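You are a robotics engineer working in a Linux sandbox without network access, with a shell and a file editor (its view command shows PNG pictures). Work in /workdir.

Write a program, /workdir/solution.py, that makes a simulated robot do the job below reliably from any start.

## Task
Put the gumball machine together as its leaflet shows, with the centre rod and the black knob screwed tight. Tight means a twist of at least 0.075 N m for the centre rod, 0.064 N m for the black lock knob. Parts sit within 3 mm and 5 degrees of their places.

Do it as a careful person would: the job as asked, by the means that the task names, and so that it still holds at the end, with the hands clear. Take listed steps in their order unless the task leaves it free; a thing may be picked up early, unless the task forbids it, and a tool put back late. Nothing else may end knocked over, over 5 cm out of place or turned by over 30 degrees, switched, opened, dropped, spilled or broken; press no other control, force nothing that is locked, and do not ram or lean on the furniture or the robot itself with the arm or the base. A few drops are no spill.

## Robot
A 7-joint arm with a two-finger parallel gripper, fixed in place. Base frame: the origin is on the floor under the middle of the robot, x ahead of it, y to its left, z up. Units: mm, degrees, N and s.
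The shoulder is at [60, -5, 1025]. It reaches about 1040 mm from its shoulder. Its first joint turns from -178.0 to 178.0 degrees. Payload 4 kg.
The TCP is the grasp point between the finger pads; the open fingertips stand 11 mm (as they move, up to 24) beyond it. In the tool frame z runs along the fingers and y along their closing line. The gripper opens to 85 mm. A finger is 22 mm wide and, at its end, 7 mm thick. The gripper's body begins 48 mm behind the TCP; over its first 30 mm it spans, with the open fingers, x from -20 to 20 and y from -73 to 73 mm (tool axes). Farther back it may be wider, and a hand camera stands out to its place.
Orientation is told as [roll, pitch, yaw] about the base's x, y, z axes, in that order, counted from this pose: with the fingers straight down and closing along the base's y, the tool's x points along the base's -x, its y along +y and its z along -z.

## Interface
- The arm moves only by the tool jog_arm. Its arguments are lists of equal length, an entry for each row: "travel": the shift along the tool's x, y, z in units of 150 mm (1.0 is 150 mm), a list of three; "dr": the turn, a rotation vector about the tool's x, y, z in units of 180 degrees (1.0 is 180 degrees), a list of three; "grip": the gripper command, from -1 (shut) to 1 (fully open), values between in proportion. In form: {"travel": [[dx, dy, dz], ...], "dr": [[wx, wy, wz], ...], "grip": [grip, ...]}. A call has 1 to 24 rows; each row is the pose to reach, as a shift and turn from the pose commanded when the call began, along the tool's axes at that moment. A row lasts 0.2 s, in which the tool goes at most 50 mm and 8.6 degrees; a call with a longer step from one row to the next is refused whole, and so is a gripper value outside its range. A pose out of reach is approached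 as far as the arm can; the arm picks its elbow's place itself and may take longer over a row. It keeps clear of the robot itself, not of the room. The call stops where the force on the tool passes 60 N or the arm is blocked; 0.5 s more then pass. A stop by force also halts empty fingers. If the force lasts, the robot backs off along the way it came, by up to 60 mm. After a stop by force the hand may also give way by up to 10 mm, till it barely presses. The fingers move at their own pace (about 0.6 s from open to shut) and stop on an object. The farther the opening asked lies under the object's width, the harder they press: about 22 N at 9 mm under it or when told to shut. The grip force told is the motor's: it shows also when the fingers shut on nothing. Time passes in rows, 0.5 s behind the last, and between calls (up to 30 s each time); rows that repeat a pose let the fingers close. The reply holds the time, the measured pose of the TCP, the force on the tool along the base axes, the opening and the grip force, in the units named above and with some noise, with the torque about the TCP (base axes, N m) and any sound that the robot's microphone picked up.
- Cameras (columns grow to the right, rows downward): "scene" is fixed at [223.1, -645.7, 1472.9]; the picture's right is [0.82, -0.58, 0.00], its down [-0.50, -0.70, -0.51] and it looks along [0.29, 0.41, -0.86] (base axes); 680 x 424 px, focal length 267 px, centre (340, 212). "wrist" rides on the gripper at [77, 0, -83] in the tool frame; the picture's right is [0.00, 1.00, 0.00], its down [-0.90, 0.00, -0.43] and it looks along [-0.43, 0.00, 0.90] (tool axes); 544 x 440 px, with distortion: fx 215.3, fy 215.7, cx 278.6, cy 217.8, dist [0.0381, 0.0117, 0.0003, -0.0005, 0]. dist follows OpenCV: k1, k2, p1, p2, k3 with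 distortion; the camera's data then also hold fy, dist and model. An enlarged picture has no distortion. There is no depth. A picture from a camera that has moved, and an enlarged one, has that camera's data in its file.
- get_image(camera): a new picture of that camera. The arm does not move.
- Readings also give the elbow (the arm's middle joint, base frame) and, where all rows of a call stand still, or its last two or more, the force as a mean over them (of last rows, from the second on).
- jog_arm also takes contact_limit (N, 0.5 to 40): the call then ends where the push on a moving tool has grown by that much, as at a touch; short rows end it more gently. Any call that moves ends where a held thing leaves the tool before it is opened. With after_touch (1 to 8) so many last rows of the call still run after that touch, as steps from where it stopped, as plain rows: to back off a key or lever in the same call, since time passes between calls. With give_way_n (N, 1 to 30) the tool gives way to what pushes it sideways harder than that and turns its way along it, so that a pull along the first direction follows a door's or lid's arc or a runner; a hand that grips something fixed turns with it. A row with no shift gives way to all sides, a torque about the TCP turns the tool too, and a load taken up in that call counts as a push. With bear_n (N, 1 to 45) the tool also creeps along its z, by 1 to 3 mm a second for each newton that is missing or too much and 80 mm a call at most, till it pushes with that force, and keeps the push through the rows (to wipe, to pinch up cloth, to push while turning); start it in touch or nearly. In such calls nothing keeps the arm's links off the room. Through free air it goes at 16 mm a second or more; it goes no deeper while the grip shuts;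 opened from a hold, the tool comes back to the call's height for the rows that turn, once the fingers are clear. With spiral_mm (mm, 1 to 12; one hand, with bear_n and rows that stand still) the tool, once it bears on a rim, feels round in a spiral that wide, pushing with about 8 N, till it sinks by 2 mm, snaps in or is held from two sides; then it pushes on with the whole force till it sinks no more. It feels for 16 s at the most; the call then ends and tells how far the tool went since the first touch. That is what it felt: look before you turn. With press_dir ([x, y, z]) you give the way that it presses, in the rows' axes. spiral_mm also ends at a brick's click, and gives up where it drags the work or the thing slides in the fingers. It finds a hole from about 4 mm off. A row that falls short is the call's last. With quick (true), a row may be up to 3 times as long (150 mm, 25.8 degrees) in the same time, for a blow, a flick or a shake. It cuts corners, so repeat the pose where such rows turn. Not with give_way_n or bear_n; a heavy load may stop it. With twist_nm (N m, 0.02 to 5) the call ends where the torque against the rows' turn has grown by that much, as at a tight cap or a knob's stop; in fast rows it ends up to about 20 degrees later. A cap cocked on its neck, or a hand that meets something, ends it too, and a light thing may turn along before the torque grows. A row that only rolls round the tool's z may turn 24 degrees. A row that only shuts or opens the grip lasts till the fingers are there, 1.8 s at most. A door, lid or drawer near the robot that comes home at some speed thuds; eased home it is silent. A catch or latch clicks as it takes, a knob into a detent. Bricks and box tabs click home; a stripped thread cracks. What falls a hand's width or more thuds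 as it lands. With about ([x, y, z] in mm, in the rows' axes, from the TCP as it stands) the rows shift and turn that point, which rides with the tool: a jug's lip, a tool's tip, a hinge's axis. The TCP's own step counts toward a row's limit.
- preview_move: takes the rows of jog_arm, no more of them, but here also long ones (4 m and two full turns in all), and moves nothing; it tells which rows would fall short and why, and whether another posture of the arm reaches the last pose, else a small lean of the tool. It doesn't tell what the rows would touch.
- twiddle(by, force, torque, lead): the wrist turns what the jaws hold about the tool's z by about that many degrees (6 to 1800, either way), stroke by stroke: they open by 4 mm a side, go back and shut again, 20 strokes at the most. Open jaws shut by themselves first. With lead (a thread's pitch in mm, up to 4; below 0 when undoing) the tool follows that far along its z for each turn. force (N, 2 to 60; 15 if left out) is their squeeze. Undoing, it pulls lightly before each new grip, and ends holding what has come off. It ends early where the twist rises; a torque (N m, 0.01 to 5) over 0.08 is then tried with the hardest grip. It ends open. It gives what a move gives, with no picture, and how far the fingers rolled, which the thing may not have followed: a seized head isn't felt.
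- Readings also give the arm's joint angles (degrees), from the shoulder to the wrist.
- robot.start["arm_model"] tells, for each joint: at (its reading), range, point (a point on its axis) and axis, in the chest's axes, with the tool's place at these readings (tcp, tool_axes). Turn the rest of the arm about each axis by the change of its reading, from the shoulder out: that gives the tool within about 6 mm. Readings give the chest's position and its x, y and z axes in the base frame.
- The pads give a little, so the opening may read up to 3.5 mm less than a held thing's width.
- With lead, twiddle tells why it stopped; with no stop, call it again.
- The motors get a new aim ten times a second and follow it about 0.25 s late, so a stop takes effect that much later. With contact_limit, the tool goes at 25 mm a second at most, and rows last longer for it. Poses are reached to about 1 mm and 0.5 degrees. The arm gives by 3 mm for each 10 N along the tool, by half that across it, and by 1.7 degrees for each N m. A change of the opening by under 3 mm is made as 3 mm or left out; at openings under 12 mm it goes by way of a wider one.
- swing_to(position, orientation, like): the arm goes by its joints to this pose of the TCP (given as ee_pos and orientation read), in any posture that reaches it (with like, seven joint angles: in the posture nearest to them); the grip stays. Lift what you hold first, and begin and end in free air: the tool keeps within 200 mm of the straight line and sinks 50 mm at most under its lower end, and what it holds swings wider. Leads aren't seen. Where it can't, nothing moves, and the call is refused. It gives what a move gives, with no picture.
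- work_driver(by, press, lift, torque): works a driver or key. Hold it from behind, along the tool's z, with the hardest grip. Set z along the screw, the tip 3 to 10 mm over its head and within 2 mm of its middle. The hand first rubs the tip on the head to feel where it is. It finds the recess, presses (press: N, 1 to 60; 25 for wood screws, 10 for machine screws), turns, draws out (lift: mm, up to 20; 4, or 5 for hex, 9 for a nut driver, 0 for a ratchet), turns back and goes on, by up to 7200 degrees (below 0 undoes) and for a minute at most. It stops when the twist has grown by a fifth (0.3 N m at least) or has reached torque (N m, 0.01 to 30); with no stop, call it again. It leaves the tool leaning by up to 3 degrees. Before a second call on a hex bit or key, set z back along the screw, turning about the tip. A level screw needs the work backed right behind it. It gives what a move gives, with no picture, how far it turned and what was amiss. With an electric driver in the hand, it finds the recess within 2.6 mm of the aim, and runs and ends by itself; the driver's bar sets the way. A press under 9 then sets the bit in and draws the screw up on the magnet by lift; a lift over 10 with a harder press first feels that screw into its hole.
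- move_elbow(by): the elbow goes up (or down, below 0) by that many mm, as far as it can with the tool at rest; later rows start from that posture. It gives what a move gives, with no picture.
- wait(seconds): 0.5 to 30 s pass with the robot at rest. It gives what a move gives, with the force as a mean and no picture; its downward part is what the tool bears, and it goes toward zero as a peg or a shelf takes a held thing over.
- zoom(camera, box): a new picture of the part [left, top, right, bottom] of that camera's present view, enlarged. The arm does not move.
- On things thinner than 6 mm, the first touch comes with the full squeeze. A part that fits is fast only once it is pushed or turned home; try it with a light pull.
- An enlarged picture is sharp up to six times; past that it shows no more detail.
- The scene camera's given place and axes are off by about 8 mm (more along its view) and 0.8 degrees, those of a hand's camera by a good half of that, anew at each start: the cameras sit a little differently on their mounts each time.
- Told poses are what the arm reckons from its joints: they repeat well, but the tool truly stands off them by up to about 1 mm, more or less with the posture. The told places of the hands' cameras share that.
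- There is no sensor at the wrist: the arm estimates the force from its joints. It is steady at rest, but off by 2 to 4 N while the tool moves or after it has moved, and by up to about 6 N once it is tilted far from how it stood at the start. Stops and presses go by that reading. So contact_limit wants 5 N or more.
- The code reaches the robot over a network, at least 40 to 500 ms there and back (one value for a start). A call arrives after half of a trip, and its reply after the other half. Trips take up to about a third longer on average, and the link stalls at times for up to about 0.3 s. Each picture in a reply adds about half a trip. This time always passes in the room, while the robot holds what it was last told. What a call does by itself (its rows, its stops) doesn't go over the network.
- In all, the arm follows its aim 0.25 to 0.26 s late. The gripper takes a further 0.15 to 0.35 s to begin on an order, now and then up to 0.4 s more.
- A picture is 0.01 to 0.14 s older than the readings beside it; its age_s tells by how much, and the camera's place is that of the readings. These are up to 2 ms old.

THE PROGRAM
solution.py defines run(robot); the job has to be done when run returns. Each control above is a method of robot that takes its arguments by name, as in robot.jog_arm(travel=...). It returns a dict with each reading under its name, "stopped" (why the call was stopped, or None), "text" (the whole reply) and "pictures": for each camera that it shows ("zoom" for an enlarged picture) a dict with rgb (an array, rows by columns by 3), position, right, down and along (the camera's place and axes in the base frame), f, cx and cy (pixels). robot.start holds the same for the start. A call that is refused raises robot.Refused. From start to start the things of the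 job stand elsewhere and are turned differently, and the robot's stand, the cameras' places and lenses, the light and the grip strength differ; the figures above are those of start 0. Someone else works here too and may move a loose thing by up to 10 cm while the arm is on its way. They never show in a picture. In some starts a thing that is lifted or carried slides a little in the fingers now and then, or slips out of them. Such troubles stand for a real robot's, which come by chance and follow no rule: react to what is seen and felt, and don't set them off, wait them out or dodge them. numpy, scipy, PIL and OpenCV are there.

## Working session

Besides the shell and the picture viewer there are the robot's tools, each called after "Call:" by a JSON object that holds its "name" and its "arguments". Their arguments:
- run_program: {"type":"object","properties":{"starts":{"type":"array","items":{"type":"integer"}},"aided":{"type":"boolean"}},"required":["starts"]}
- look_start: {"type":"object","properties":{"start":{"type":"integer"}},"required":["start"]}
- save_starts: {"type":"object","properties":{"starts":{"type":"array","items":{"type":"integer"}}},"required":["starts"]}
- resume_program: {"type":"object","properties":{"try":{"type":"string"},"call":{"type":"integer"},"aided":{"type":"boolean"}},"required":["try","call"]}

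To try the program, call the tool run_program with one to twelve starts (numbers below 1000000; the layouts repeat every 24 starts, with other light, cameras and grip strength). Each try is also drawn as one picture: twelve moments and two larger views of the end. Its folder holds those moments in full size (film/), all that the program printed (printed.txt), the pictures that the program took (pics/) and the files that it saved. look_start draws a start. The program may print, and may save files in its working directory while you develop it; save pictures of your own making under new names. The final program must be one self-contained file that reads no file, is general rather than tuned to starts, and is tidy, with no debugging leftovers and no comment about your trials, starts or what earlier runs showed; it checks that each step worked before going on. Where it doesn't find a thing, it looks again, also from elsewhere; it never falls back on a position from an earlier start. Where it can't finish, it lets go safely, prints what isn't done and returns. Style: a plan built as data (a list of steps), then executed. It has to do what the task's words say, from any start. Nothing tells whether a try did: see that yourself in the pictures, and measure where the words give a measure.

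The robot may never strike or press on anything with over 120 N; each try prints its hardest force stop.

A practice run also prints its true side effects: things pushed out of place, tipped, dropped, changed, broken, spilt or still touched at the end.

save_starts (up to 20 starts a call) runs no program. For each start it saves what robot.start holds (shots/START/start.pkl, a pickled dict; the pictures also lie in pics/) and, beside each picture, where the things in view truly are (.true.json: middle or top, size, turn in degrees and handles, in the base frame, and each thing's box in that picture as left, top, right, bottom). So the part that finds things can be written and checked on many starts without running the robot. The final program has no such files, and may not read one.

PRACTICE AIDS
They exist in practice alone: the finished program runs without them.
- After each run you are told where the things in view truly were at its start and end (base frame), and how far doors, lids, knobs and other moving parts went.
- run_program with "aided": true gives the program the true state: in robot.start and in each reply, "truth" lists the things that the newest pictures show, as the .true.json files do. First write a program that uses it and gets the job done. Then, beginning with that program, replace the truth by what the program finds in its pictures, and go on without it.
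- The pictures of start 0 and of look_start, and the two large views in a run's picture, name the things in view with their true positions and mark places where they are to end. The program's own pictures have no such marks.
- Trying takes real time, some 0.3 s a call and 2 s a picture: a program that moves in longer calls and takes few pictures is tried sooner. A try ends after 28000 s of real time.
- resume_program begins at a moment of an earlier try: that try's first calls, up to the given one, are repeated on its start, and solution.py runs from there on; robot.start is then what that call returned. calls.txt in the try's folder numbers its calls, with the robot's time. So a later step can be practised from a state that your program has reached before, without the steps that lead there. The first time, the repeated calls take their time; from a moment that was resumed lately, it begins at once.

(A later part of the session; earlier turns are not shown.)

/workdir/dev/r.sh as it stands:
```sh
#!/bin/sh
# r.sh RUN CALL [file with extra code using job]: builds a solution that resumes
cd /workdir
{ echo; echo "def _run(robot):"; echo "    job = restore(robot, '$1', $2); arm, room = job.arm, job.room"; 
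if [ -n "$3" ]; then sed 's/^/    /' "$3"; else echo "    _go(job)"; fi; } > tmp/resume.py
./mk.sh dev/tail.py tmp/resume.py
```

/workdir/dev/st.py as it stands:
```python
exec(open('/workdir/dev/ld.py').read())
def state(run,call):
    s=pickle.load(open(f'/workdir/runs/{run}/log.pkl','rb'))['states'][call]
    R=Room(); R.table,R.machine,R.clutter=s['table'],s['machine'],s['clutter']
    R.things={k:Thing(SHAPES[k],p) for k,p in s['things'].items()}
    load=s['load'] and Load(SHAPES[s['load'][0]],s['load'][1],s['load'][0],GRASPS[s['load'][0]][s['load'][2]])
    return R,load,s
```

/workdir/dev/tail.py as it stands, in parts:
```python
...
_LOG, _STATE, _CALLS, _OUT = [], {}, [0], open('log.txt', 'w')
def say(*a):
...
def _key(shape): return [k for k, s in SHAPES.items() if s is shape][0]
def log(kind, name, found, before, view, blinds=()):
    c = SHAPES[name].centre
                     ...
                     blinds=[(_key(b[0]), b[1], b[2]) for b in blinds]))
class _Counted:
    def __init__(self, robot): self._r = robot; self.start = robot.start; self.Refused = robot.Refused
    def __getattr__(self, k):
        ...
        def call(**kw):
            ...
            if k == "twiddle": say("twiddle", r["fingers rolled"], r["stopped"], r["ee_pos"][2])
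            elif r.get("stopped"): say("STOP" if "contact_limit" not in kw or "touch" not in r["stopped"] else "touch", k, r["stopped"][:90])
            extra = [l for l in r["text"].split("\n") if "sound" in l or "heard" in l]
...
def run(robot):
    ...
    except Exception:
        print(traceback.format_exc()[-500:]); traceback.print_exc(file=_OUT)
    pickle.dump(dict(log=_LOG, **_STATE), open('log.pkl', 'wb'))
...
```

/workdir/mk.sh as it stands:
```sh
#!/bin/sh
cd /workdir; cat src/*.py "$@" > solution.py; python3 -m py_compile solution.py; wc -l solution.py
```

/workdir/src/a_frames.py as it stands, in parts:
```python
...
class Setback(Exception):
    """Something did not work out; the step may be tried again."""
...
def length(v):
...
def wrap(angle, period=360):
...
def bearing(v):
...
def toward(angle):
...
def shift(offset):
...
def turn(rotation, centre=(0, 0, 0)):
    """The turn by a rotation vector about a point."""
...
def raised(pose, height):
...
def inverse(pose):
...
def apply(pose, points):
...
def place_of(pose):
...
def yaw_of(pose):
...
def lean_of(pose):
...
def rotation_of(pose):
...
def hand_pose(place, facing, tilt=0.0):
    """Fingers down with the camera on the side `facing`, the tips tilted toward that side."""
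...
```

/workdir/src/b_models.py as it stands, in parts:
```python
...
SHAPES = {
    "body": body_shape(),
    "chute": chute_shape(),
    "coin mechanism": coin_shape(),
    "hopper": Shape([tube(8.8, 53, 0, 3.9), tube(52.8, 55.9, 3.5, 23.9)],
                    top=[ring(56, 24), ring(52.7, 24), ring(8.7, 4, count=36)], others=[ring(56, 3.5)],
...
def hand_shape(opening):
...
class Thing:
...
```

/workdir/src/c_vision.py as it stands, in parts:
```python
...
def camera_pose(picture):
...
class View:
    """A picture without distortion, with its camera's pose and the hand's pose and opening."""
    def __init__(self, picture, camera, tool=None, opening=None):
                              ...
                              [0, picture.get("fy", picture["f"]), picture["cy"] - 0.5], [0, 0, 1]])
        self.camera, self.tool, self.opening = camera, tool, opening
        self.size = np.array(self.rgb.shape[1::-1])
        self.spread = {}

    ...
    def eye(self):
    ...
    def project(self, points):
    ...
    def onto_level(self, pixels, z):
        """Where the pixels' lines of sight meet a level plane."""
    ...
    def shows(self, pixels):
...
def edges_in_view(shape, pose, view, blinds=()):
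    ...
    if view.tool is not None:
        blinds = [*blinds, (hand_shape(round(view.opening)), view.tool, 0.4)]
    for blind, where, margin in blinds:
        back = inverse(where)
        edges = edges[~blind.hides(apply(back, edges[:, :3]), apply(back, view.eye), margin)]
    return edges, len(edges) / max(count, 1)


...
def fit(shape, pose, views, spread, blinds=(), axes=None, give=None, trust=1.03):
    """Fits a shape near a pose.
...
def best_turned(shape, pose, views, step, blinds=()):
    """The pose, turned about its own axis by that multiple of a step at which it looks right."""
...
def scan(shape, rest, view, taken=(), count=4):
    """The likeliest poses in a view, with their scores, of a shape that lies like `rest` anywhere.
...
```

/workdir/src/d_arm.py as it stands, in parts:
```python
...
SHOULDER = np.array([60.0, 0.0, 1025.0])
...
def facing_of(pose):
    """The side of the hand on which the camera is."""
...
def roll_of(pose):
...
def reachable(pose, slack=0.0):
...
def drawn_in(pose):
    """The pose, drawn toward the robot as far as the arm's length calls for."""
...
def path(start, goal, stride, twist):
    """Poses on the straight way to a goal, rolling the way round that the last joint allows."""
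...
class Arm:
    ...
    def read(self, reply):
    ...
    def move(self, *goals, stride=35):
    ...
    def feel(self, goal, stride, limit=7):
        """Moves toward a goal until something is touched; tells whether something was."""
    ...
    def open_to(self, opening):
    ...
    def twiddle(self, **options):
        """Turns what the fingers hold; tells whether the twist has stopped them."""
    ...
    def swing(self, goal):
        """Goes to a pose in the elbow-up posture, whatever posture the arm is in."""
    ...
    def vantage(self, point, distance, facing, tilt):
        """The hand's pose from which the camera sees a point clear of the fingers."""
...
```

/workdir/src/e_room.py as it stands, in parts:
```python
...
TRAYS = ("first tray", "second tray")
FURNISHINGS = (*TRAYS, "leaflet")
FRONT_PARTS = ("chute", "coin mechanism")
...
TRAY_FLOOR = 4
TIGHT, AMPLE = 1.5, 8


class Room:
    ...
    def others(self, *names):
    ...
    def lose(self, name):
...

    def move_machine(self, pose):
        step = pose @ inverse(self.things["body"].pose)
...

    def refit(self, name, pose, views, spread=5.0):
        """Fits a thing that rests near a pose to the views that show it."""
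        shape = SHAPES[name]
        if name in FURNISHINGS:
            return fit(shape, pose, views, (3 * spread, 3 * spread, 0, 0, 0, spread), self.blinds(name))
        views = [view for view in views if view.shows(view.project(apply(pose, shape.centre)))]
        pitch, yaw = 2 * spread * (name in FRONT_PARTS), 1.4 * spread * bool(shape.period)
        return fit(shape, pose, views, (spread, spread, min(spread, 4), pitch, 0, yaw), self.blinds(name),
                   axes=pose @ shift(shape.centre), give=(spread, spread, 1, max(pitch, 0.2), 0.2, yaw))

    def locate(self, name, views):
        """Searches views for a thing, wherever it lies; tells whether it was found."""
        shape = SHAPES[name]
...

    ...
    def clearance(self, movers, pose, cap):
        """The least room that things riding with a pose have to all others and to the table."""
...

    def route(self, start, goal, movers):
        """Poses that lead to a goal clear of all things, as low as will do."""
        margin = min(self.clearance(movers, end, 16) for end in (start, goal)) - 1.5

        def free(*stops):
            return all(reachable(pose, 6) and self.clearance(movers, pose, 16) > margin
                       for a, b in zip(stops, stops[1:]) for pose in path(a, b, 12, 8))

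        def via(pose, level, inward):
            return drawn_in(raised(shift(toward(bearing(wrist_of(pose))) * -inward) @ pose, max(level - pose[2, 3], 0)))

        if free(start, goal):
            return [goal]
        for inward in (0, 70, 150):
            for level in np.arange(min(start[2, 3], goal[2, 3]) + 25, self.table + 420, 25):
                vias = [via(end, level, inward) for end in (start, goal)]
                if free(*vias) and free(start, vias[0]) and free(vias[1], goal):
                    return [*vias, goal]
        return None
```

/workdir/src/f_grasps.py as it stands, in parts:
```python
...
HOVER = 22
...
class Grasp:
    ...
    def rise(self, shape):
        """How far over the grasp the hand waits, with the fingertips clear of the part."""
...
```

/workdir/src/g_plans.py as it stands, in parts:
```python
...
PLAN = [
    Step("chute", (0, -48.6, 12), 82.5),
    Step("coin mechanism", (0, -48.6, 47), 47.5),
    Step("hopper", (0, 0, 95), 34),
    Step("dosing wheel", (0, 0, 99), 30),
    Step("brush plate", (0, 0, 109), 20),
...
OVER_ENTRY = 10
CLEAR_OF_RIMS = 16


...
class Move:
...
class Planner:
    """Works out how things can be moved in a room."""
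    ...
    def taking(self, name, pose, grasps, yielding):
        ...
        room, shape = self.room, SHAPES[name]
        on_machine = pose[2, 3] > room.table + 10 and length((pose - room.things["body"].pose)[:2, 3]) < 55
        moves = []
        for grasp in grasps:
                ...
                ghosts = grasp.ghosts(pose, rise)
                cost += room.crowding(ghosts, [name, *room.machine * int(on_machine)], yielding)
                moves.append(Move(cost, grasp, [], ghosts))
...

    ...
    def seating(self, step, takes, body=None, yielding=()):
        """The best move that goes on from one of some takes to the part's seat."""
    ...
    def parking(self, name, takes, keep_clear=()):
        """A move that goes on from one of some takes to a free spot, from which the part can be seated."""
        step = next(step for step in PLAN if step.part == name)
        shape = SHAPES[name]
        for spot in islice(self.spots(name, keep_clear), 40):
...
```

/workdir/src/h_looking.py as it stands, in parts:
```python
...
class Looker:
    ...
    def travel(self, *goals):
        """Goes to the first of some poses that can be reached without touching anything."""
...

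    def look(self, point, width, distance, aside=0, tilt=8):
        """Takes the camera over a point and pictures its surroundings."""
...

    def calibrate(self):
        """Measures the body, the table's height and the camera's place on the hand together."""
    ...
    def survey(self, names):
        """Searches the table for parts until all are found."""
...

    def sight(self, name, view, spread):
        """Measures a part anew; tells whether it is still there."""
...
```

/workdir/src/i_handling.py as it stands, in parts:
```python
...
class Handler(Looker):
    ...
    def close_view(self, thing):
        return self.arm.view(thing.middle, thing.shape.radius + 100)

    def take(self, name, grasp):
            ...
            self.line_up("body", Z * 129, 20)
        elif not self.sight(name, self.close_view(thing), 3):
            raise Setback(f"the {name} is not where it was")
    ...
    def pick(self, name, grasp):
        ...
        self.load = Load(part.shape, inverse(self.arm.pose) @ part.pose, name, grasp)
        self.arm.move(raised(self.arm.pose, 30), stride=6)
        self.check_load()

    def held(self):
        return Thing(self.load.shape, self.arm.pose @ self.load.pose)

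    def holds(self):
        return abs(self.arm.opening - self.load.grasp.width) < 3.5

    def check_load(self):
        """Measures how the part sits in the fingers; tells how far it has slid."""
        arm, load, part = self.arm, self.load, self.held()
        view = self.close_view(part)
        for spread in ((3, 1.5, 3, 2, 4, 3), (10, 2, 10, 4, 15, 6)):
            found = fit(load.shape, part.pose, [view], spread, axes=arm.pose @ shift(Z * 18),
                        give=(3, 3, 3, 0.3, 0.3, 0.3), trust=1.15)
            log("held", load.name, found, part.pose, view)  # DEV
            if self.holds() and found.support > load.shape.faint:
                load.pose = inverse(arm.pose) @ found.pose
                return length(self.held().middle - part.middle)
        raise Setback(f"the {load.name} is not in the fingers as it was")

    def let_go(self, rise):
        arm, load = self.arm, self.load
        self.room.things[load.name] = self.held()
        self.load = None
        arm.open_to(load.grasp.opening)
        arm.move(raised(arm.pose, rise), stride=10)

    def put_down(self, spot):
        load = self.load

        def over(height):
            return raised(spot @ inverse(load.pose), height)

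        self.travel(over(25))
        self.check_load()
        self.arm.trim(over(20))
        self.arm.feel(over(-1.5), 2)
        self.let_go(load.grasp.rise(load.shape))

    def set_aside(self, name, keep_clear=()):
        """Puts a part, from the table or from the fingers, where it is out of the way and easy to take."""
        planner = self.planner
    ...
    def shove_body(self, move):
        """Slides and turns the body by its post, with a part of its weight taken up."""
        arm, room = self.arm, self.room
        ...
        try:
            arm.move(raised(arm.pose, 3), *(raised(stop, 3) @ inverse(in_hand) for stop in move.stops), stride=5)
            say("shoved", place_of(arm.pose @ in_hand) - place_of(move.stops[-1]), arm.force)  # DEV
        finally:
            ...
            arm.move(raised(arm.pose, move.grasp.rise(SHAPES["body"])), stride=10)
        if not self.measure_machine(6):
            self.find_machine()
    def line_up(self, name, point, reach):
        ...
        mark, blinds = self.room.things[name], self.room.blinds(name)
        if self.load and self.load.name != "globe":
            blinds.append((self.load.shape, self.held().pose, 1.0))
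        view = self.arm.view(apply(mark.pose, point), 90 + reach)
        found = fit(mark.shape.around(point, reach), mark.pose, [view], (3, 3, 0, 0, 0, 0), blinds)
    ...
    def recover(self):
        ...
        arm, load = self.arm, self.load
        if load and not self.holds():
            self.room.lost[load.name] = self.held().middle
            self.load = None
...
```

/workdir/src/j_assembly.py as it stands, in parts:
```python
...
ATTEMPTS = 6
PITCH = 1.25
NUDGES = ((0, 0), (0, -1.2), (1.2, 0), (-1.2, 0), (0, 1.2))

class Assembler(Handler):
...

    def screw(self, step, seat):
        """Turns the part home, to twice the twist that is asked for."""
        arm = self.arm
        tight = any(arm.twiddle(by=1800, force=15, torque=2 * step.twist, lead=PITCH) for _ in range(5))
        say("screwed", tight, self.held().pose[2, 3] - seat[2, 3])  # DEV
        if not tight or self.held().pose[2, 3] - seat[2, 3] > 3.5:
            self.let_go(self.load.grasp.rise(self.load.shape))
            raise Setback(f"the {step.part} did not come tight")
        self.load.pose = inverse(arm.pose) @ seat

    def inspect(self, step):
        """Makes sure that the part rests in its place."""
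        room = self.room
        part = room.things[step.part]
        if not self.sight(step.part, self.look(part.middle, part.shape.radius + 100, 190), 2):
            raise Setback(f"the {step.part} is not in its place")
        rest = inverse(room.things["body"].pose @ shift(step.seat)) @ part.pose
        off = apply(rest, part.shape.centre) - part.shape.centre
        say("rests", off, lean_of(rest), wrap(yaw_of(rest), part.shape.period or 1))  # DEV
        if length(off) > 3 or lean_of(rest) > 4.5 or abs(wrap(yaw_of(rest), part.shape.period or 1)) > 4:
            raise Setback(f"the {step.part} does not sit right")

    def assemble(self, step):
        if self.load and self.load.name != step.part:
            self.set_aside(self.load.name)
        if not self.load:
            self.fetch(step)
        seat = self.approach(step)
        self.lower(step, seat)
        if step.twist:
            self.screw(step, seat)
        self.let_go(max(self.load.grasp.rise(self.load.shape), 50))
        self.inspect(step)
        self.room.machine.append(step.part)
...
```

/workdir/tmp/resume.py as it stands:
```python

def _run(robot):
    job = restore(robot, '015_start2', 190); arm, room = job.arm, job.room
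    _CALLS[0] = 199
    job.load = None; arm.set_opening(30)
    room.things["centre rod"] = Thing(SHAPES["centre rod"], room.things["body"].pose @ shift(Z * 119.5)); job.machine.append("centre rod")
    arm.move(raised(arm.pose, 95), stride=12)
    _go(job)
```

```bash
cd /workdir && python3 - <<'EOF'
import re
def sub(f,a,b,n=1):
    s=open(f).read(); assert s.count(a)>=1,(f,a); open(f,'w').write(s.replace(a,b) if n==0 else s.replace(a,b,n))

# views know the load
sub('src/c_vision.py','''        self.camera, self.tool, self.opening = camera, tool, opening
''','''        self.camera, self.tool, self.opening = camera, tool, opening
        self.load = None        # the thing in the fingers
''')
sub('src/c_vision.py','''        blinds = [*blinds, (hand_shape(round(view.opening)), view.tool, 0.4)]
''','''        blinds = [*blinds, (hand_shape(round(view.opening)), view.tool, 0.4)]
    if view.load and view.load.shape is not shape and not view.load.shape.ball:
        blinds = [*blinds, (view.load.shape, view.load.pose, 1.0)]
''')

s=open('src/e_room.py').read()
a=s.index('    def refit('); b=s.index('    def locate(')
s=s[:a]+'''    def refit(self, name, pose, views, spread=5.0):
        """Fits a thing that rests near a pose to the views that show it; its height takes two of them."""
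        shape = SHAPES[name]
        if name in FURNISHINGS:
            return fit(shape, pose, views, (3 * spread, 3 * spread, 0, 0, 0, spread), self.blinds(name))
        views = [view for view in views if view.shows(view.project(apply(pose, shape.centre)))]
        depth = float(len(views) > 1)
        pitch, yaw = 2 * spread * depth * (name in FRONT_PARTS), 1.4 * spread * bool(shape.period)
        return fit(shape, pose, views, (spread, spread, min(spread, 4) * depth, pitch, 0, yaw), self.blinds(name),
                   axes=pose @ shift(shape.centre), give=(spread, spread, 2 * depth, max(pitch, 0.2), 0.2, yaw))

'''+s[b:]
a=s.index('    def route(')
s=s[:a]+'''    def route(self, start, goal, movers):
        """Poses that lead to a goal clear of all things, as low as will do."""
        ends = [(place_of(end), self.clearance(movers, end, 16) - 1.5) for end in (start, goal)]

        def free(a, b):
            return all(reachable(pose, 6) and self.clearance(movers, pose, 16)
                       > min(most, *(room + slope * length(place_of(pose) - place) for place, room in ends))
                       for pose in path(a, b, 12, 8))

        def way_up(end, level):
            tops = (drawn_in(shift(offset) @ raised(end, max(level - end[2, 3], 0))) for offset in SIDESTEPS)
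            return next(([top] for top in tops if free(end, top)), None)

        for most, slope in ((14, 0.1), (3, 0.0)):
            if free(start, goal):
                return [goal]
            for level in np.arange(min(start[2, 3], goal[2, 3]) + 25, self.table + 420, 25):
                first = way_up(start, level)
                last = first and way_up(goal, level)
                if last and free(*first, *last):
                    return [*first, *last, goal]
        return None

'''
s=s.replace("TIGHT, AMPLE = 1.5, 8\n","TIGHT, AMPLE = 1.5, 8\nSIDESTEPS = [0 * Z] + [toward(angle) * step for step in (40, 110) for angle in range(0, 360, 60)]\n")
open('src/e_room.py','w').write(s)

s=open('src/h_looking.py').read()
a=s.index('    def look('); b=s.index('    def calibrate(')
s=s[:a]+'''    def held(self):
        return self.load and Thing(self.load.shape, self.arm.pose @ self.load.pose)

    def view(self, point, width):
        view = self.arm.view(point, width)
        view.load = self.held()
        return view

    def look(self, point, width, distance, aside=0, tilt=8):
        """Takes the camera over a point and pictures its surroundings."""
        outward = bearing(point - SHOULDER)
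        self.travel(*(self.arm.vantage(point, distance + farther, outward + aside, tilt)
                      for farther in (0, 30, 60, 100, 150)))
        return self.view(point, width)

    def look_twice(self, thing, width):
        """Pictures a thing from two sides, the nearer one first."""
        side = 55 if roll_of(self.arm.pose) > 0 else -55
        return [self.look(thing.middle, width, 200, aside, 32) for aside in (side, -side)]

    def body_guesses(self):
        """Places at which the scene camera seems to show the body, and then others in its view."""
        rest = shift(Z * self.room.table)
        for _ in range(2):
            picture = self.arm.robot.get_image(camera="scene")["pictures"]["scene"]
            scene = View(picture, camera_pose(picture))
            yield from (place_of(pose) for _, pose in scan(SHAPES["body"], rest, scene, count=2))
        for place in scene.onto_level(scene.size * [(0.5, 0.5), (0.35, 0.5), (0.65, 0.5), (0.5, 0.3)], rest[2, 3]):
            if 350 < length((place - SHOULDER)[:2]) < 900:
                yield place

    def find_body(self):
        shape = SHAPES["body"]
        for place in self.body_guesses():
            outward = bearing(place - SHOULDER)
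            self.arm.swing(hand_pose(SHOULDER + toward(outward) * 450 + Z * 50, outward))
            view = self.look(place + Z * 94, 330, 300)
            found = max((fit(shape, pose, [view], (10, 10, 30, 0, 0, 6)) for _, pose in scan(shape, shift(place), view)),
                        key=lambda found: found.support)
            log("body", "body", found, found.pose, view)  # DEV
            if found.support > shape.faint:
                self.room.things["body"] = Thing(shape, found.pose)
                return
        raise Setback("the body was not found")

'''+s[b:]
a=s.index('    def sight(')
s=s[:a]+'''    def sight(self, name, views, spread):
        """Measures a part anew; tells whether it is still there."""
        thing = self.room.things[name]
        found = self.room.refit(name, thing.pose, views, spread)
        log("sight", name, found, thing.pose, *views, blinds=self.room.blinds(name))  # DEV
        if found.support < thing.shape.faint + 0.03:
            self.room.lose(name)
            return False
        thing.pose = found.pose
        return True

    def find(self, name):
        """Makes sure where a part is: at its known place, near that, or anywhere."""
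        room, width = self.room, SHAPES[name].radius + 120

        def confirmed():
            return name in room.things and self.sight(name, self.look_twice(room.things[name], width), 6)

        if confirmed():
            return
        if name in room.lost:
            near = np.array([*room.lost.pop(name)[:2], room.table])
            if room.locate(name, [self.look(near, 340, 330, aside) for aside in (-30, 30)]) and confirmed():
                return
        self.survey([name])
        if not confirmed():
            raise Setback(f"the {name} was not found")

    def measure_machine(self):
        """Finds, from three sides, which way the machine faces; tells whether it is near its known place."""
        room = self.room
        body, blinds = room.things["body"], room.blinds("body")
        views = [self.look(apply(body.pose, Z * 80), 200, 240, aside, tilt)
                 for aside, tilt in ((-60, 35), (0, 15), (60, 35))]
        pose = best_turned(body.shape, body.pose, views, 3, blinds)
        fits = [fit(body.shape, pose @ turn(Z * yaw), views, (5, 5, 0, 0, 0, 4), blinds) for yaw in range(0, 360, 90)]
        found = max(fits, key=lambda found: found.support)
        say("fronts", np.array([each.support * 100 for each in fits]))  # DEV
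        log("machine", "body", found, body.pose, *views, blinds=blinds)  # DEV
        if found.support > 0.3:
            room.move_machine(found.pose)
        return found.support > 0.3

    def find_machine(self):
        """Searches around its known place for the machine, by the hopper once that hides the body."""
        room = self.room
        name = "hopper" if "hopper" in room.machine else "body"
        mark = room.things[name]
        for distance, aside in ((330, 0), (420, 40), (420, -40)):
            view = self.look(apply(room.things["body"].pose, Z * 100), distance + 50, distance, aside)
            fits = [fit(mark.shape, pose, [view], (6, 6, 0, 0, 0, 6 * (name == "body")))
                    for _, pose in scan(mark.shape, mark.pose, view, room.others(*room.machine, *TRAYS))]
            found = max(fits, key=lambda found: found.support)
            log("seek", name, found, mark.pose, view)  # DEV
            if found.support > 0.3:
                room.move_machine(shift(place_of(found.pose - mark.pose)) @ room.things["body"].pose)
                if self.measure_machine():
                    return
        raise Setback("the machine was not found")

'''
open('src/h_looking.py','w').write(s)

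f='src/i_handling.py'
sub(f,'return self.arm.view(thing.middle, thing.shape.radius + 100)','return self.view(thing.middle, thing.shape.radius + 100)')
sub(f,'self.sight(name, self.close_view(thing), 3)','self.sight(name, [self.close_view(thing)], 3)')
sub(f,'''    def held(self):
        return Thing(self.load.shape, self.arm.pose @ self.load.pose)

''','')
sub(f,'''        self.arm.move(raised(self.arm.pose, 30), stride=6)
        self.check_load()
''','''        if self.room.on_machine(part.pose):
            self.lift_off(step_for(name))
        else:
            self.arm.move(raised(self.arm.pose, 30), stride=6)
        self.check_load()

    def lift_off(self, step):
        """Takes the held part back off the machine, without lifting the machine."""
        arm, start = self.arm, self.arm.pose
        for _ in range(3 * bool(step.twist)):
            arm.twiddle(by=-1800, force=40, lead=-PITCH)
            if self.holds():
                break
        top = self.room.things["body"].pose[2, 3] + step.seat[2] + step.entry + OVER_ENTRY
        if arm.feel(raised(arm.pose, max(top - self.held().pose[2, 3], 10)), 3, limit=9):
            arm.move(shift(place_of(start - arm.pose)) @ arm.pose, stride=3)
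            self.let_go()
            raise Setback(f"the {step.part} is stuck")
''')
sub(f,'''    def let_go(self, rise):
        arm, load = self.arm, self.load
        self.room.things[load.name] = self.held()
        self.load = None
        arm.open_to(load.grasp.opening)
        arm.move(raised(arm.pose, rise), stride=10)
''','''    def let_go(self):
        arm, load = self.arm, self.load
        self.room.things[load.name] = self.held()
        self.load = None
        arm.open_to(load.grasp.opening)
        arm.move(drawn_in(raised(arm.pose, load.grasp.rise(load.shape))), stride=10)
''')
sub(f,'self.let_go(load.grasp.rise(load.shape))','self.let_go()')
sub(f,'''        """Slides and turns the body by its post, with a part of its weight taken up."""''','''        """Slides the body by its post, with a part of its weight taken up, and turns it just off the table."""''')
sub(f,'''            arm.move(raised(arm.pose, 3), *(raised(stop, 3) @ inverse(in_hand) for stop in move.stops), stride=5)
''','''            slid, *turning, goal = (stop @ inverse(in_hand) for stop in move.stops)
            arm.move(raised(arm.pose, 3), raised(slid, 3), stride=5)
            say("slid", place_of(arm.pose) - place_of(slid), arm.force)  # DEV
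            arm.move(*(raised(pose, 8) for pose in (slid, *turning)), stride=3)
''')
sub(f,'if not self.measure_machine(6):','if not self.measure_machine():')
sub(f,'''        if self.load and self.load.name != "globe":
            blinds.append((self.load.shape, self.held().pose, 1.0))
        view = self.arm.view(''','''        view = self.view(''')
sub(f,'''        if load and not self.holds():
''','''        if load:
            arm.open_to(0)
        if load and not self.holds():
''')

f='src/e_room.py'
sub(f,'''    def move_machine(''','''    def on_machine(self, pose):
        return pose[2, 3] > self.table + 10 and length((pose - self.things["body"].pose)[:2, 3]) < 55

    def move_machine(''')
f='src/g_plans.py'
sub(f,'''        on_machine = pose[2, 3] > room.table + 10 and length((pose - room.things["body"].pose)[:2, 3]) < 55
''','')
sub(f,'int(on_machine)','int(room.on_machine(pose))')
sub(f,'''        step = next(step for step in PLAN if step.part == name)
        shape = SHAPES[name]''','''        shape = SHAPES[name]''')
sub(f,'''CLEAR_OF_RIMS = 16
''','''CLEAR_OF_RIMS = 10
PITCH = 1.25


def step_for(part):
    return next(step for step in PLAN if step.part == part)
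''')
f='src/j_assembly.py'
sub(f,'PITCH = 1.25\n','')
s=open(f).read()
a=s.index('    def screw('); b=s.index('    def assemble(')
s=s[:a]+'''    def screw(self, step, seat):
        """Turns the part home, to twice the twist that is asked for."""
        def height():
            return self.held().pose[2, 3] - seat[2, 3]

        tight = False
        for _ in range(6):
            if not tight and height() > -3:
                tight = self.arm.twiddle(by=1080, force=15, torque=2 * step.twist, lead=PITCH)
        say("screwed", tight, height())  # DEV
        if not tight or height() > 3.5:
            self.let_go()
            raise Setback(f"the {step.part} did not come tight in its place")
        self.load.pose = inverse(self.arm.pose) @ seat

    def inspect(self, step):
        """Makes sure that the part rests in its place; the height of one that is screwed on has been felt."""
        part = self.room.things[step.part]
        for _ in range(2):
            if not self.sight(step.part, self.look_twice(part, part.shape.radius + 100), 2):
                break
            rest = inverse(self.room.things["body"].pose @ shift(step.seat)) @ part.pose
            off = (apply(rest, part.shape.centre) - part.shape.centre)[:2 if step.twist else 3]
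            say("rests", apply(rest, part.shape.centre) - part.shape.centre, lean_of(rest), wrap(yaw_of(rest), part.shape.period or 1))  # DEV
            if length(off) < 3.2 and max(lean_of(rest), abs(wrap(yaw_of(rest), part.shape.period or 1))) < 4.5:
                return
            if not self.measure_machine():
                self.find_machine()
        raise Setback(f"the {step.part} does not sit right")

'''+s[b:]
s=s.replace("        self.let_go(max(self.load.grasp.rise(self.load.shape), 50))\n","        self.let_go()\n")
open(f,'w').write(s)

f='dev/tail.py'
s=open(f).read()
a=s.index('def log('); b=s.index('class _Counted')
s=s[:a]+'''def log(kind, name, found, before, *views, blinds=()):
    c = SHAPES[name].centre
    say(kind, name[:5], f"sup {found.support:.2f} seen {found.seen:.2f} d", apply(found.pose, c) - apply(before, c), "rot", rotation_of(found.pose @ inverse(before)))
    for view in views:
        _LOG.append(dict(call=_CALLS[0], kind=kind, name=name, pose=found.pose, before=before, support=found.support, png=cv2.imencode('.png', view.rgb)[1], lens=view.lens, camera=view.camera, tool=view.tool, opening=view.opening,
                     blinds=[(_key(b[0]), b[1], b[2]) for b in blinds] + ([(_key(view.load.shape), view.load.pose, 1.0)] if view.load and view.load.shape is not SHAPES[name] and not view.load.shape.ball else [])))
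'''+s[b:]
s=s.replace('"touch" not in r["stopped"]','not ("touch" in r["stopped"] or "as much as was asked" in r["stopped"])').replace('r["stopped"][:90]','r["stopped"][:140]').replace("traceback.format_exc()[-500:]","traceback.format_exc()[-200:]")
open(f,'w').write(s)
EOF
cat > tmp/d1.py <<'EOF'
exec(open('/workdir/dev/st.py').read())
R,load,s=state('020_start0',276); P=Planner(R); step=PLAN[7]
m=P.seating(step,[Move(0.0,replace(load.grasp,hand=inverse(load.pose)),[],[])])
seat=m.stops[0]; over=raised(seat@inverse(load.pose),step.entry+OVER_ENTRY)
movers=[Thing(hand_shape(26),np.eye(4)),load]
back = toward(facing_of(over)) * -(load.shape.high[0] + 12)
L=pickle.load(open('/workdir/runs/020_start0/log.pkl','rb'))['log']; start=L[-1]['tool']
t=time.time(); r=R.route(start,shift(back)@over,movers); print([place_of(p) for p in r],time.time()-t)
EOF
python3 tmp/d1.py; ./mk.sh dev/tail.py
```

```text
[array([ 237.1, -611.3, 1039.6]), array([ 436.91, -478.54, 1039.6 ]), array([ 436.91, -478.54, 1037.55])] 0.5109546184539795
1834 solution.py
```

```bash
cd /workdir && python3 - <<'EOF'
def sub(f,a,b):
    s=open(f).read(); assert s.count(a)>=1,(f,a); open(f,'w').write(s.replace(a,b,1))
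sub('src/i_handling.py','''        arm.move(drawn_in(raised(arm.pose, load.grasp.rise(load.shape))), stride=10)
''','''        clear = raised(arm.pose, load.grasp.rise(load.shape) - HOVER + 4)
        arm.move(clear, drawn_in(raised(clear, HOVER)), stride=10)
''')
EOF
./mk.sh dev/tail.py
```

```text
1835 solution.py
```

Call:
{"name": "run_program", "arguments": {"starts": [1,8,3,4,5]}}

```text
start 1: the program ran to its end; ended at 781 s after 333 calls; force stops 0; side effects: none; picture: runs/021_start1/film.png
truly, at the start (base frame, mm): red machine body middle [298.0, -568.0, 804.0], turned -142.0 degrees; gumball chute middle [86.0, -553.0, 761.0], turned 32.0 degrees; coin mechanism middle [156.0, -622.0, 767.0], turned -134.0 degrees; red hopper middle [366.0, -286.0, 756.0], turned 54.0 degrees; white dosing wheel middle [155.0, -801.0, 755.0], turned 42.0 degrees; silver brush plate middle [38.0, -669.0, 751.0], turned -134.0 degrees; clear globe middle [469.0, -431.0, 796.0], turned -140.0 degrees; red globe lid middle [230.0, -692.0, 757.0], turned -134.0 degrees; centre rod middle [379.0, -453.0, 812.0], turned -139.0 degrees; black lock knob middle [417.0, -515.0, 753.0], turned -80.0 degrees
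truly, at the end (base frame, mm): red machine body middle [298.0, -568.0, 804.0], turned -142.0 degrees; gumball chute middle [260.0, -521.0, 769.0], turned -142.0 degrees; coin mechanism middle [261.0, -521.0, 810.0], turned -142.0 degrees; red hopper middle [300.0, -571.0, 847.0], turned 18.0 degrees; white dosing wheel middle [300.0, -570.0, 850.0], turned 99.0 degrees; silver brush plate middle [300.0, -570.0, 856.0], turned -142.0 degrees; clear globe middle [469.0, -431.0, 796.0], turned -140.0 degrees; red globe lid middle [230.0, -692.0, 757.0], turned -134.0 degrees; centre rod middle [300.0, -570.0, 923.0], turned -146.0 degrees; black lock knob middle [417.0, -515.0, 753.0], turned -80.0 degrees; grey parts tray middle [413.0, -377.0, 749.0], turned -139.0 degrees; orange t-shirt middle [639.0, -225.0, 766.0], its own corners (two of the hem, then the upper outer ends) [[657.0, -218.0, 741.0], [591.0, -201.0, 741.0], [550.0, -191.0, 745.0], [737.0, -230.0, 741.0]], the middle of its top edge [557.0, -144.0, 741.0], 24% lying open; folded orange t-shirt middle [845.0, -445.0, 792.0], turned -135.0 degrees; folded orange t-shirt middle [853.0, -455.0, 771.0], turned -134.0 degrees; folded orange t-shirt middle [850.0, -446.0, 750.0], turned -136.0 degrees; gumball machine leaflet middle [434.0, -841.0, 873.0], turned -139.0 degrees
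truly, parts that move: drawer lock key turns from 0 (shut) to 90 (open) degrees: 0 at the start, 0 to 0 on the way, 0 at the end
[46] SETBACK the fingers did not get hold of the chute
[54] aside chute [ 328.8 -404.8  744.1] False
[278] SETBACK the globe is not where it was
[289] SETBACK the globe is not where it was
[300] SETBACK the globe is not where it was
[311] SETBACK the globe is not where it was
[322] SETBACK the globe is not where it was
[333] SETBACK the globe is not where it was
k
    self.take(name, grasp)
    ~~~~~~~~~^^^^^^^^^^^^^
  File "solution.py", line 1481, in take
    raise Setback(f"the {name} is not where it was")
<run_path>.Setback: the globe is not where it was

real 1011 cpu 53 MB 202

start 8: the program ran to its end; ended at 174 s after 93 calls; force stops 0; side effects: none; picture: runs/021_start8/film.png
truly, at the start (base frame, mm): red machine body middle [432.0, -576.0, 804.0], turned -118.0 degrees; gumball chute middle [284.0, -459.0, 757.0], turned -64.0 degrees; coin mechanism middle [266.0, -615.0, 767.0], turned -135.0 degrees; red hopper middle [517.0, -283.0, 756.0], turned -137.0 degrees; white dosing wheel middle [282.0, -792.0, 755.0], turned 115.0 degrees; silver brush plate middle [146.0, -660.0, 751.0], turned -135.0 degrees; clear globe middle [651.0, -393.0, 796.0], turned -95.0 degrees; red globe lid middle [338.0, -687.0, 757.0], turned -135.0 degrees; centre rod middle [518.0, -452.0, 812.0], turned -137.0 degrees; black lock knob middle [452.0, -383.0, 753.0], turned -137.0 degrees
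truly, at the end (base frame, mm): red machine body middle [393.0, -524.0, 804.0], turned -151.0 degrees; gumball chute middle [365.0, -472.0, 769.0], turned -151.0 degrees; coin mechanism middle [266.0, -615.0, 767.0], turned -135.0 degrees; red hopper middle [517.0, -283.0, 756.0], turned -137.0 degrees; white dosing wheel middle [282.0, -792.0, 755.0], turned 115.0 degrees; silver brush plate middle [146.0, -660.0, 751.0], turned -135.0 degrees; clear globe middle [651.0, -393.0, 796.0], turned -95.0 degrees; red globe lid middle [338.0, -687.0, 757.0], turned -135.0 degrees; centre rod middle [518.0, -452.0, 812.0], turned -137.0 degrees; grey parts tray middle [237.0, -682.0, 748.0], turned -135.0 degrees; grey parts tray middle [548.0, -375.0, 749.0], turned -137.0 degrees; gumball machine leaflet middle [566.0, -790.0, 873.0], turned -129.0 degrees
[32] shove 1.9 [-40.  50.   0.] -147.9 0.0
[88] SETBACK the arm stopped on its way (out of reach)
[89] SETBACK the arm stopped on its way (out of reach)
[90] SETBACK the arm stopped on its way (out of reach)
[91] SETBACK the arm stopped on its way (out of reach)
[92] SETBACK the arm stopped on its way (out of reach)
[93] SETBACK the arm stopped on its way (out of reach)
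^^^^^^^^^^^^^^^^^^^^^^^^^^^^^^^^^^^^^^^
  File "solution.py", line 860, in move
    raise Setback(f"the arm stopped on its way ({stop})")
<run_path>.Setback: the arm stopped on its way (out of reach)

real 194 cpu 38 MB 207

start 3: the program ran to its end; ended at 275 s after 152 calls; force stops 0; side effects: none; picture: runs/021_start3/film.png
truly, at the start (base frame, mm): red machine body middle [458.0, -502.0, 804.0], turned -136.0 degrees; gumball chute middle [223.0, -508.0, 761.0], turned 32.0 degrees; coin mechanism middle [337.0, -617.0, 766.0], turned 48.0 degrees; red hopper middle [542.0, -252.0, 756.0], turned -135.0 degrees; white dosing wheel middle [263.0, -719.0, 755.0], turned -137.0 degrees; silver brush plate middle [177.0, -622.0, 751.0], turned -137.0 degrees; clear globe middle [666.0, -349.0, 796.0], turned 94.0 degrees; red globe lid middle [409.0, -680.0, 758.0], turned 84.0 degrees; centre rod middle [548.0, -421.0, 812.0], turned -135.0 degrees; black lock knob middle [523.0, -384.0, 753.0], turned 82.0 degrees; grey parts tray middle [576.0, -343.0, 749.0], turned -135.0 degrees; grey parts tray middle [266.0, -647.0, 748.0], turned -137.0 degrees
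truly, at the end (base frame, mm): red machine body middle [458.0, -502.0, 804.0], turned -136.0 degrees; gumball chute middle [416.0, -459.0, 769.0], turned -136.0 degrees; coin mechanism middle [490.0, -353.0, 766.0], turned -129.0 degrees; red hopper middle [542.0, -252.0, 756.0], turned -135.0 degrees; white dosing wheel middle [263.0, -719.0, 755.0], turned -137.0 degrees; silver brush plate middle [177.0, -622.0, 751.0], turned -137.0 degrees; clear globe middle [666.0, -349.0, 796.0], turned 94.0 degrees; red globe lid middle [409.0, -680.0, 758.0], turned 84.0 degrees; centre rod middle [548.0, -421.0, 812.0], turned -135.0 degrees; black lock knob middle [523.0, -384.0, 753.0], turned 82.0 degrees; grey parts tray middle [576.0, -343.0, 749.0], turned -135.0 degrees; grey parts tray middle [266.0, -647.0, 748.0], turned -137.0 degrees; orange t-shirt middle [816.0, -190.0, 766.0], its own corners (two of the hem, then the upper outer ends) [[833.0, -183.0, 741.0], [768.0, -166.0, 741.0], [727.0, -156.0, 745.0], [914.0, -195.0, 741.0]], the middle of its top edge [734.0, -109.0, 741.0], 24% lying open
[40] aside chute [ 462.8 -329.5  744. ] False
[102] aside coin mechanism [ 462.8 -329.5  744. ] False
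[130] SETBACK the coin mechanism is not where it was
[148] SETBACK the fingers did not get hold of the coin mechanism
[149] SETBACK the arm stopped on its way (out of reach)
[150] SETBACK the arm stopped on its way (out of reach)
[151] SETBACK the arm stopped on its way (out of reach)
[152] SETBACK the arm stopped on its way (out of reach)
^^^^^^^^^^^^^^^^^^^^^^^^^^^^^^^^^^^^^^^
  File "solution.py", line 860, in move
    raise Setback(f"the arm stopped on its way ({stop})")
<run_path>.Setback: the arm stopped on its way (out of reach)

real 309 cpu 34 MB 211

start 4: the program ran to its end; ended at 260 s after 127 calls; force stops 0; side effects: none; picture: runs/021_start4/film.png
truly, at the start (base frame, mm): red machine body middle [452.0, -517.0, 804.0], turned -143.0 degrees; gumball chute middle [250.0, -519.0, 761.0], turned -134.0 degrees; coin mechanism middle [355.0, -415.0, 762.0], turned 109.0 degrees; red hopper middle [550.0, -242.0, 756.0], turned 38.0 degrees; white dosing wheel middle [282.0, -718.0, 755.0], turned -134.0 degrees; silver brush plate middle [192.0, -624.0, 751.0], turned -134.0 degrees; clear globe middle [687.0, -361.0, 796.0], turned -40.0 degrees; red globe lid middle [384.0, -649.0, 757.0], turned -134.0 degrees; centre rod middle [548.0, -421.0, 812.0], turned -135.0 degrees; black lock knob middle [416.0, -313.0, 753.0], turned 118.0 degrees
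truly, at the end (base frame, mm): red machine body middle [452.0, -517.0, 804.0], turned -143.0 degrees; gumball chute middle [417.0, -468.0, 769.0], turned -144.0 degrees; coin mechanism middle [499.0, -368.0, 766.0], turned -170.0 degrees; red hopper middle [550.0, -242.0, 756.0], turned 38.0 degrees; white dosing wheel middle [282.0, -717.0, 755.0], turned -134.0 degrees; silver brush plate middle [192.0, -624.0, 751.0], turned -134.0 degrees; clear globe middle [687.0, -361.0, 796.0], turned -40.0 degrees; red globe lid middle [384.0, -649.0, 757.0], turned -134.0 degrees; centre rod middle [548.0, -421.0, 812.0], turned -135.0 degrees; black lock knob middle [416.0, -313.0, 753.0], turned 118.0 degrees; grey parts tray middle [576.0, -343.0, 749.0], turned -135.0 degrees; grey parts tray middle [283.0, -645.0, 748.0], turned -134.0 degrees; gumball machine leaflet middle [668.0, -706.0, 873.0], turned -141.0 degrees; orange t-shirt middle [816.0, -190.0, 766.0], its own corners (two of the hem, then the upper outer ends) [[833.0, -183.0, 741.0], [768.0, -166.0, 741.0], [727.0, -156.0, 745.0], [914.0, -195.0, 741.0]], the middle of its top edge [734.0, -109.0, 741.0], 24% lying open
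truly, parts that move: drawer lock key turns from 0 (shut) to 90 (open) degrees: 0 at the start, 0 to 0 on the way, 0 at the end
[81] aside coin mechanism [ 504.2 -384.   745. ] False
[113] SETBACK the fingers did not get hold of the coin mechanism
[121] aside coin mechanism [ 494.9 -382.4  745. ] False
[123] SETBACK the arm stopped on its way (out of reach)
[124] SETBACK the arm stopped on its way (out of reach)
[125] SETBACK the arm stopped on its way (out of reach)
[126] SETBACK the arm stopped on its way (out of reach)
[127] SETBACK the arm stopped on its way (out of reach)
^^^^^^^^^^^^^^^^^^^^^^^^^^^^^^^^^^^^^^^
  File "solution.py", line 860, in move
    raise Setback(f"the arm stopped on its way ({stop})")
<run_path>.Setback: the arm stopped on its way (out of reach)

real 278 cpu 33 MB 205

start 5: the program ran to its end; ended at 709 s after 316 calls; force stops 0; side effects: none; picture: runs/021_start5/film.png
truly, at the start (base frame, mm): red machine body middle [372.0, -449.0, 804.0], turned -124.0 degrees; gumball chute middle [170.0, -449.0, 761.0], turned -135.0 degrees; coin mechanism middle [243.0, -387.0, 762.0], turned -17.0 degrees; red hopper middle [460.0, -163.0, 756.0], turned -138.0 degrees; white dosing wheel middle [205.0, -673.0, 755.0], turned -45.0 degrees; silver brush plate middle [144.0, -569.0, 751.0], turned -131.0 degrees; clear globe middle [561.0, -275.0, 796.0], turned -138.0 degrees; red globe lid middle [303.0, -581.0, 757.0], turned -135.0 degrees; centre rod middle [457.0, -332.0, 812.0], turned -138.0 degrees; black lock knob middle [413.0, -306.0, 753.0], turned -34.0 degrees; grey parts tray middle [202.0, -576.0, 748.0], turned -135.0 degrees
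truly, at the end (base frame, mm): red machine body middle [372.0, -449.0, 804.0], turned -124.0 degrees; gumball chute middle [323.0, -415.0, 769.0], turned -124.0 degrees; coin mechanism middle [322.0, -416.0, 810.0], turned -124.0 degrees; red hopper middle [375.0, -450.0, 847.0], turned -172.0 degrees; white dosing wheel middle [375.0, -450.0, 850.0], turned -4.0 degrees; silver brush plate middle [375.0, -450.0, 856.0], turned -124.0 degrees; clear globe middle [376.0, -451.0, 903.0], turned -156.0 degrees; red globe lid middle [303.0, -581.0, 757.0], turned -135.0 degrees; centre rod middle [375.0, -451.0, 923.0], turned -141.0 degrees; black lock knob middle [413.0, -306.0, 753.0], turned -34.0 degrees; grey parts tray middle [490.0, -255.0, 749.0], turned -138.0 degrees; grey parts tray middle [202.0, -576.0, 748.0], turned -135.0 degrees; gumball machine leaflet middle [584.0, -672.0, 873.0], turned -145.0 degrees
[84] aside coin mechanism [ 376.4 -216.6  743.7] False
[211] SETBACK the arm stopped on its way (out of reach)
[316] SETBACK no free way was found
[316] SETBACK no free way was found
[316] SETBACK no free way was found
[316] SETBACK no free way was found
[316] SETBACK no free way was found
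[316] SETBACK no free way was found
0, 100, 150)))
                  ^^^^^^^^^^^^^^^^^^^^^^^^^^^^^^^^^^^^^^
  File "solution.py", line 1299, in travel
    raise Setback("no free way was found")
<run_path>.Setback: no free way was found

real 965 cpu 45 MB 204
```

```bash
cd /workdir && L(){ grep -v "state\|^  \|Trace" runs/$1/log.txt | awk -F'[][]' -v a=$2 -v b=$3 '$2>=a && $2<=b' | cut -c1-130; echo ---; }; L 021_start1 30 56; L 021_start1 262 290; L 021_start8 30 90; L 021_start3 100 150; L 021_start4 78 124; L 021_start5 200 214;  L 021_start5 296 316 | head -12; tail -3 runs/021_start8/calls.txt | cut -c1-400
```

```text
[32] workability 0.0
[32] == chute
[36] sight chute sup 0.72 seen 1.00 d [-0.1 -0.3 -1.8] rot [ 2.2  1.1 -0.3]
[36] grasp 1.9 roll -155.8 tilt 19.0
[39] sight chute sup 0.70 seen 1.00 d [-0.1  0.3  0. ] rot [-0.5 -0.1  0.1]
[44] touch jog_arm stopped in row 13: the force on the tool changed by as much as was asked; the commanded pose now lies on the ro
[44] closed 10.5 off [-0.  -0.4  6.5] True
[46] SETBACK the fingers did not get hold of the chute
[50] sight chute sup 0.71 seen 1.00 d [ 0.1  0.1 -0.2] rot [ 1.   0.3 -0.1]
[54] sight chute sup 0.73 seen 1.00 d [ 0.1 -0.3  0.4] rot [-0.5 -0.   0.1]
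[54] aside chute [ 328.8 -404.8  744.1] False
---
[262] held centr sup 0.46 seen 0.79 d [-0.   0.   0.1] rot [-0.1 -0.5 -0. ]
[263] twiddle 850.0 None 947.6
[264] twiddle 910.0 None 943.9
[265] twiddle 399.0 the twist at the wrist rose to the torque asked for 942.7
[265] screwed True -1.8
[271] sight centr sup 0.47 seen 1.00 d [-0.3 -0.2 -0.4] rot [ 0.1  0.1 -0. ]
[271] rests [ 0.4  0.  -0.4] 0.1 0.0
[271] == globe
[275] sight globe sup 0.31 seen 1.00 d [-0.3 -0.2  0.1] rot [0.2 0.1 0. ]
[275] grasp 1.3 roll 1.7 tilt 6.0
[278] sight globe sup 0.22 seen 1.00 d [ 0.1 -0.1 -0. ] rot [-0.3  0.1  0. ]
[278] SETBACK the globe is not where it was
[286] sight globe sup 0.31 seen 1.00 d [ 0.1 -0.4 -1.3] rot [-0.2 -0.4 -0. ]
[286] grasp 1.3 roll 1.7 tilt 6.0
[289] sight globe sup 0.22 seen 1.00 d [0.3 0.1 0. ] rot [-0.2 -0.  -0. ]
[289] SETBACK the globe is not where it was
---
[32] workability inf
[32] shove 1.9 [-40.  50.   0.] -147.9 0.0
[35] mark body sup 0.84 seen 1.00 d [-0.  -0.2 -0. ] rot [-0. -0. -0.]
[41] closed 0.0 off [ 0.2  0.4 -0.5] False
[42] slid [-0.5 -3.   0.5] [ 4.4 -5.3 -4.6]
[43] shoved [-1.2  3.7 10.2] [  0.8  -0.1 -13. ]
[52] fronts [65.1 50.7 53.5 50.6]
[52] machine body sup 0.65 seen 1.00 d [ 1.1 -3.  -0. ] rot [ 0.   0.  -3.3]
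[52] workability 0.1
[52] == chute
[56] sight chute sup 0.64 seen 1.00 d [ 1.9  1.  -2.1] rot [ 3.5 -6.7  0.2]
[56] grasp 0.8 roll 106.5 tilt 19.0
[59] sight chute sup 0.65 seen 1.00 d [ 0.5 -0.4  0. ] rot [ 0.2 -0.2 -0.3]
[65] closed 0.0 off [0.1 0.3 0. ] False
[67] held chute sup 0.71 seen 1.00 d [ 0.  -0.  -0.4] rot [0.2 0.6 0.1]
[69] mark body sup 0.59 seen 1.00 d [ 0.5 -0.   0. ] rot [0. 0. 0.]
[71] held chute sup 0.60 seen 0.96 d [-0.1 -0.1 -0.3] rot [-0.1  0.5  0.2]
[79] down to -0.7 force [-0.3 -0.8  2.8]
[85] sight chute sup 0.65 seen 0.66 d [-0.3  0.7  0.4] rot [-1.5 -0.9 -0. ]
[85] rests [-0.8 -0.4 -0.3] 1.8 0.0
[85] == coin mechanism
[88] SETBACK the arm stopped on its way (out of reach)
[89] SETBACK the arm stopped on its way (out of reach)
[90] SETBACK the arm stopped on its way (out of reach)
---
[102] sight coin  sup 0.71 seen 1.00 d [ 0.  -0.1 -0. ] rot [-0.3  0.1  0. ]
[102] aside coin mechanism [ 462.8 -329.5  744. ] False
[105] sight coin  sup 0.68 seen 1.00 d [-0.4 -0.4 -0. ] rot [-0.2  0.9  0.2]
[111] closed -0.9 off [ 0.  -0.2 -0.2] False
[113] held coin  sup 0.70 seen 0.60 d [-0.4  0.1  1. ] rot [ 0.1 -0.3 -0.4]
[116] held coin  sup 0.69 seen 0.61 d [-0.3 -0.4 -0.2] rot [-0.5 -0.  -0.1]
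[127] sight coin  sup 0.56 seen 1.00 d [-3.2  1.9 -1.6] rot [-4.4 -5.7  0.6]
[127] grasp 0.0 roll 0.9 tilt 19.0
[130] sight coin  sup 0.02 seen 1.00 d [ 0.7 -3.7  0.4] rot [ 0.3 -0.3 -3.9]
[130] SETBACK the coin mechanism is not where it was
[138] sight coin  sup 0.55 seen 1.00 d [-0.9  1.   0.4] rot [1.8 1.1 0.3]
[138] grasp 0.0 roll 1.4 tilt 19.0
[141] sight coin  sup 0.66 seen 1.00 d [0.3 0.  0. ] rot [-0.2 -0.2 -0.1]
[146] touch jog_arm stopped in row 15: the force on the tool changed by as much as was asked; the commanded pose now lies on the r
[146] closed 9.6 off [ 1.2 -0.3  5. ] True
[148] SETBACK the fingers did not get hold of the coin mechanism
[149] SETBACK the arm stopped on its way (out of reach)
[150] SETBACK the arm stopped on its way (out of reach)
---
[81] sight coin  sup 0.70 seen 1.00 d [-0.2 -0.1  0.2] rot [0.  0.1 0. ]
[81] aside coin mechanism [ 504.2 -384.   745. ] False
[84] sight coin  sup 0.77 seen 1.00 d [ 0.5 -0.1 -0. ] rot [-0.5 -0.1  0.3]
[90] closed -1.1 off [ 0.2 -0.2  0.2] False
[92] held coin  sup 0.73 seen 0.57 d [-0.1 -0.1 -0.3] rot [-0.3 -0.5 -0.3]
[94] held coin  sup 0.61 seen 0.57 d [-0.1 -0.1  0.5] rot [-0.4  0.5 -0. ]
[105] sight coin  sup 0.57 seen 1.00 d [-1.4  2.2 -3.4] rot [-7.3 -1.   0.3]
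[105] grasp 0.6 roll -52.3 tilt 19.0
[108] sight coin  sup 0.69 seen 1.00 d [ 0.3 -0.6  0.1] rot [ 0.1 -0.1 -0.3]
[111] touch jog_arm stopped in row 14: the force on the tool changed by as much as was asked; the commanded pose now lies on the r
[111] closed 9.2 off [ 0.6 -0.4  7.9] True
[113] SETBACK the fingers did not get hold of the coin mechanism
[117] sight coin  sup 0.61 seen 1.00 d [-0.2  0.   0.5] rot [-0.2 -0.2  0.2]
[121] sight coin  sup 0.56 seen 1.00 d [-0.3 -0.2 -1. ] rot [ 0.   0.2 -0.1]
[121] aside coin mechanism [ 494.9 -382.4  745. ] False
[123] SETBACK the arm stopped on its way (out of reach)
[124] SETBACK the arm stopped on its way (out of reach)
---
[205] sight dosin sup 0.71 seen 0.97 d [ 0.1  0.3 -0.8] rot [-0.4 -0.2  0.1]
[205] rests [0.2 0.4 1. ] 0.4 -0.0
[205] == brush plate
[209] sight brush sup 0.73 seen 1.00 d [ 0.3 -0.4  0.5] rot [-0.3 -0.2 -0.1]
[209] grasp 0.0 roll 11.2 tilt 0.0
[211] SETBACK the arm stopped on its way (out of reach)
---
[296] held globe sup 0.26 seen 0.96 d [ 0.2 -0.   0.5] rot [ 0.1  0.1 -0. ]
[298] mark hoppe sup 0.43 seen 0.86 d [0.7 0.1 0. ] rot [0. 0. 0.]
[300] held globe sup 0.29 seen 0.96 d [0. 0. 0.] rot [ 0. -0.  0.]
[309] down to 1.4 force [1.7 1.2 4.9]
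[310] held globe sup 0.28 seen 0.96 d [-0.  -0.   0.1] rot [0.1 0.  0. ]
[316] sight globe sup 0.30 seen 0.98 d [ 0.2  0.5 -0.9] rot [0.3 0.1 0. ]
[316] rests [-0.1  1.1  0.6] 0.3 -0.0
[316] == lid
[316] SETBACK no free way was found
[316] SETBACK no free way was found
[316] SETBACK no free way was found
[316] SETBACK no free way was found
91 172.1 s jog_arm
92 172.8 s jog_arm
93 173.6 s jog_arm
```

```bash
cd /workdir && python3 - <<'EOF'
f='dev/tail.py'
s=open(f).read()
s=s.replace('k, r["stopped"][:140])','k, r["stopped"][:60], "F", r["force"], "J", np.round(r["joint angles"]).astype(int))\n            if "out of reach" in r["text"]: say("REACH", np.round(r["joint angles"]).astype(int), r["ee_pos"], r["orientation"], [l[:400] for l in r["text"].split("\\n") if "out of reach" in l])')
s=s.replace('"SHOW")','"SHOW", "REACH")')
open(f,'w').write(s)
EOF
cat > tmp/sn.py <<'EOF'
say("SHOW", arm.joints)
try: job.assemble(PLAN[1])
except Setback as e: say("SHOW", e, arm.joints)
EOF
dev/r.sh 021_start8 85 tmp/sn.py; python3 dev/show.py 021_start1 275,278,286 3; grep state runs/021_start4/log.txt | head
```

```text
1842 solution.py
[32] state station_body
[32] state assemble
[47] state approach
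[65] state assemble
[113] state recover
[113] state assemble
[123] state recover
[123] state assemble
[124] state recover
[124] state assemble
```

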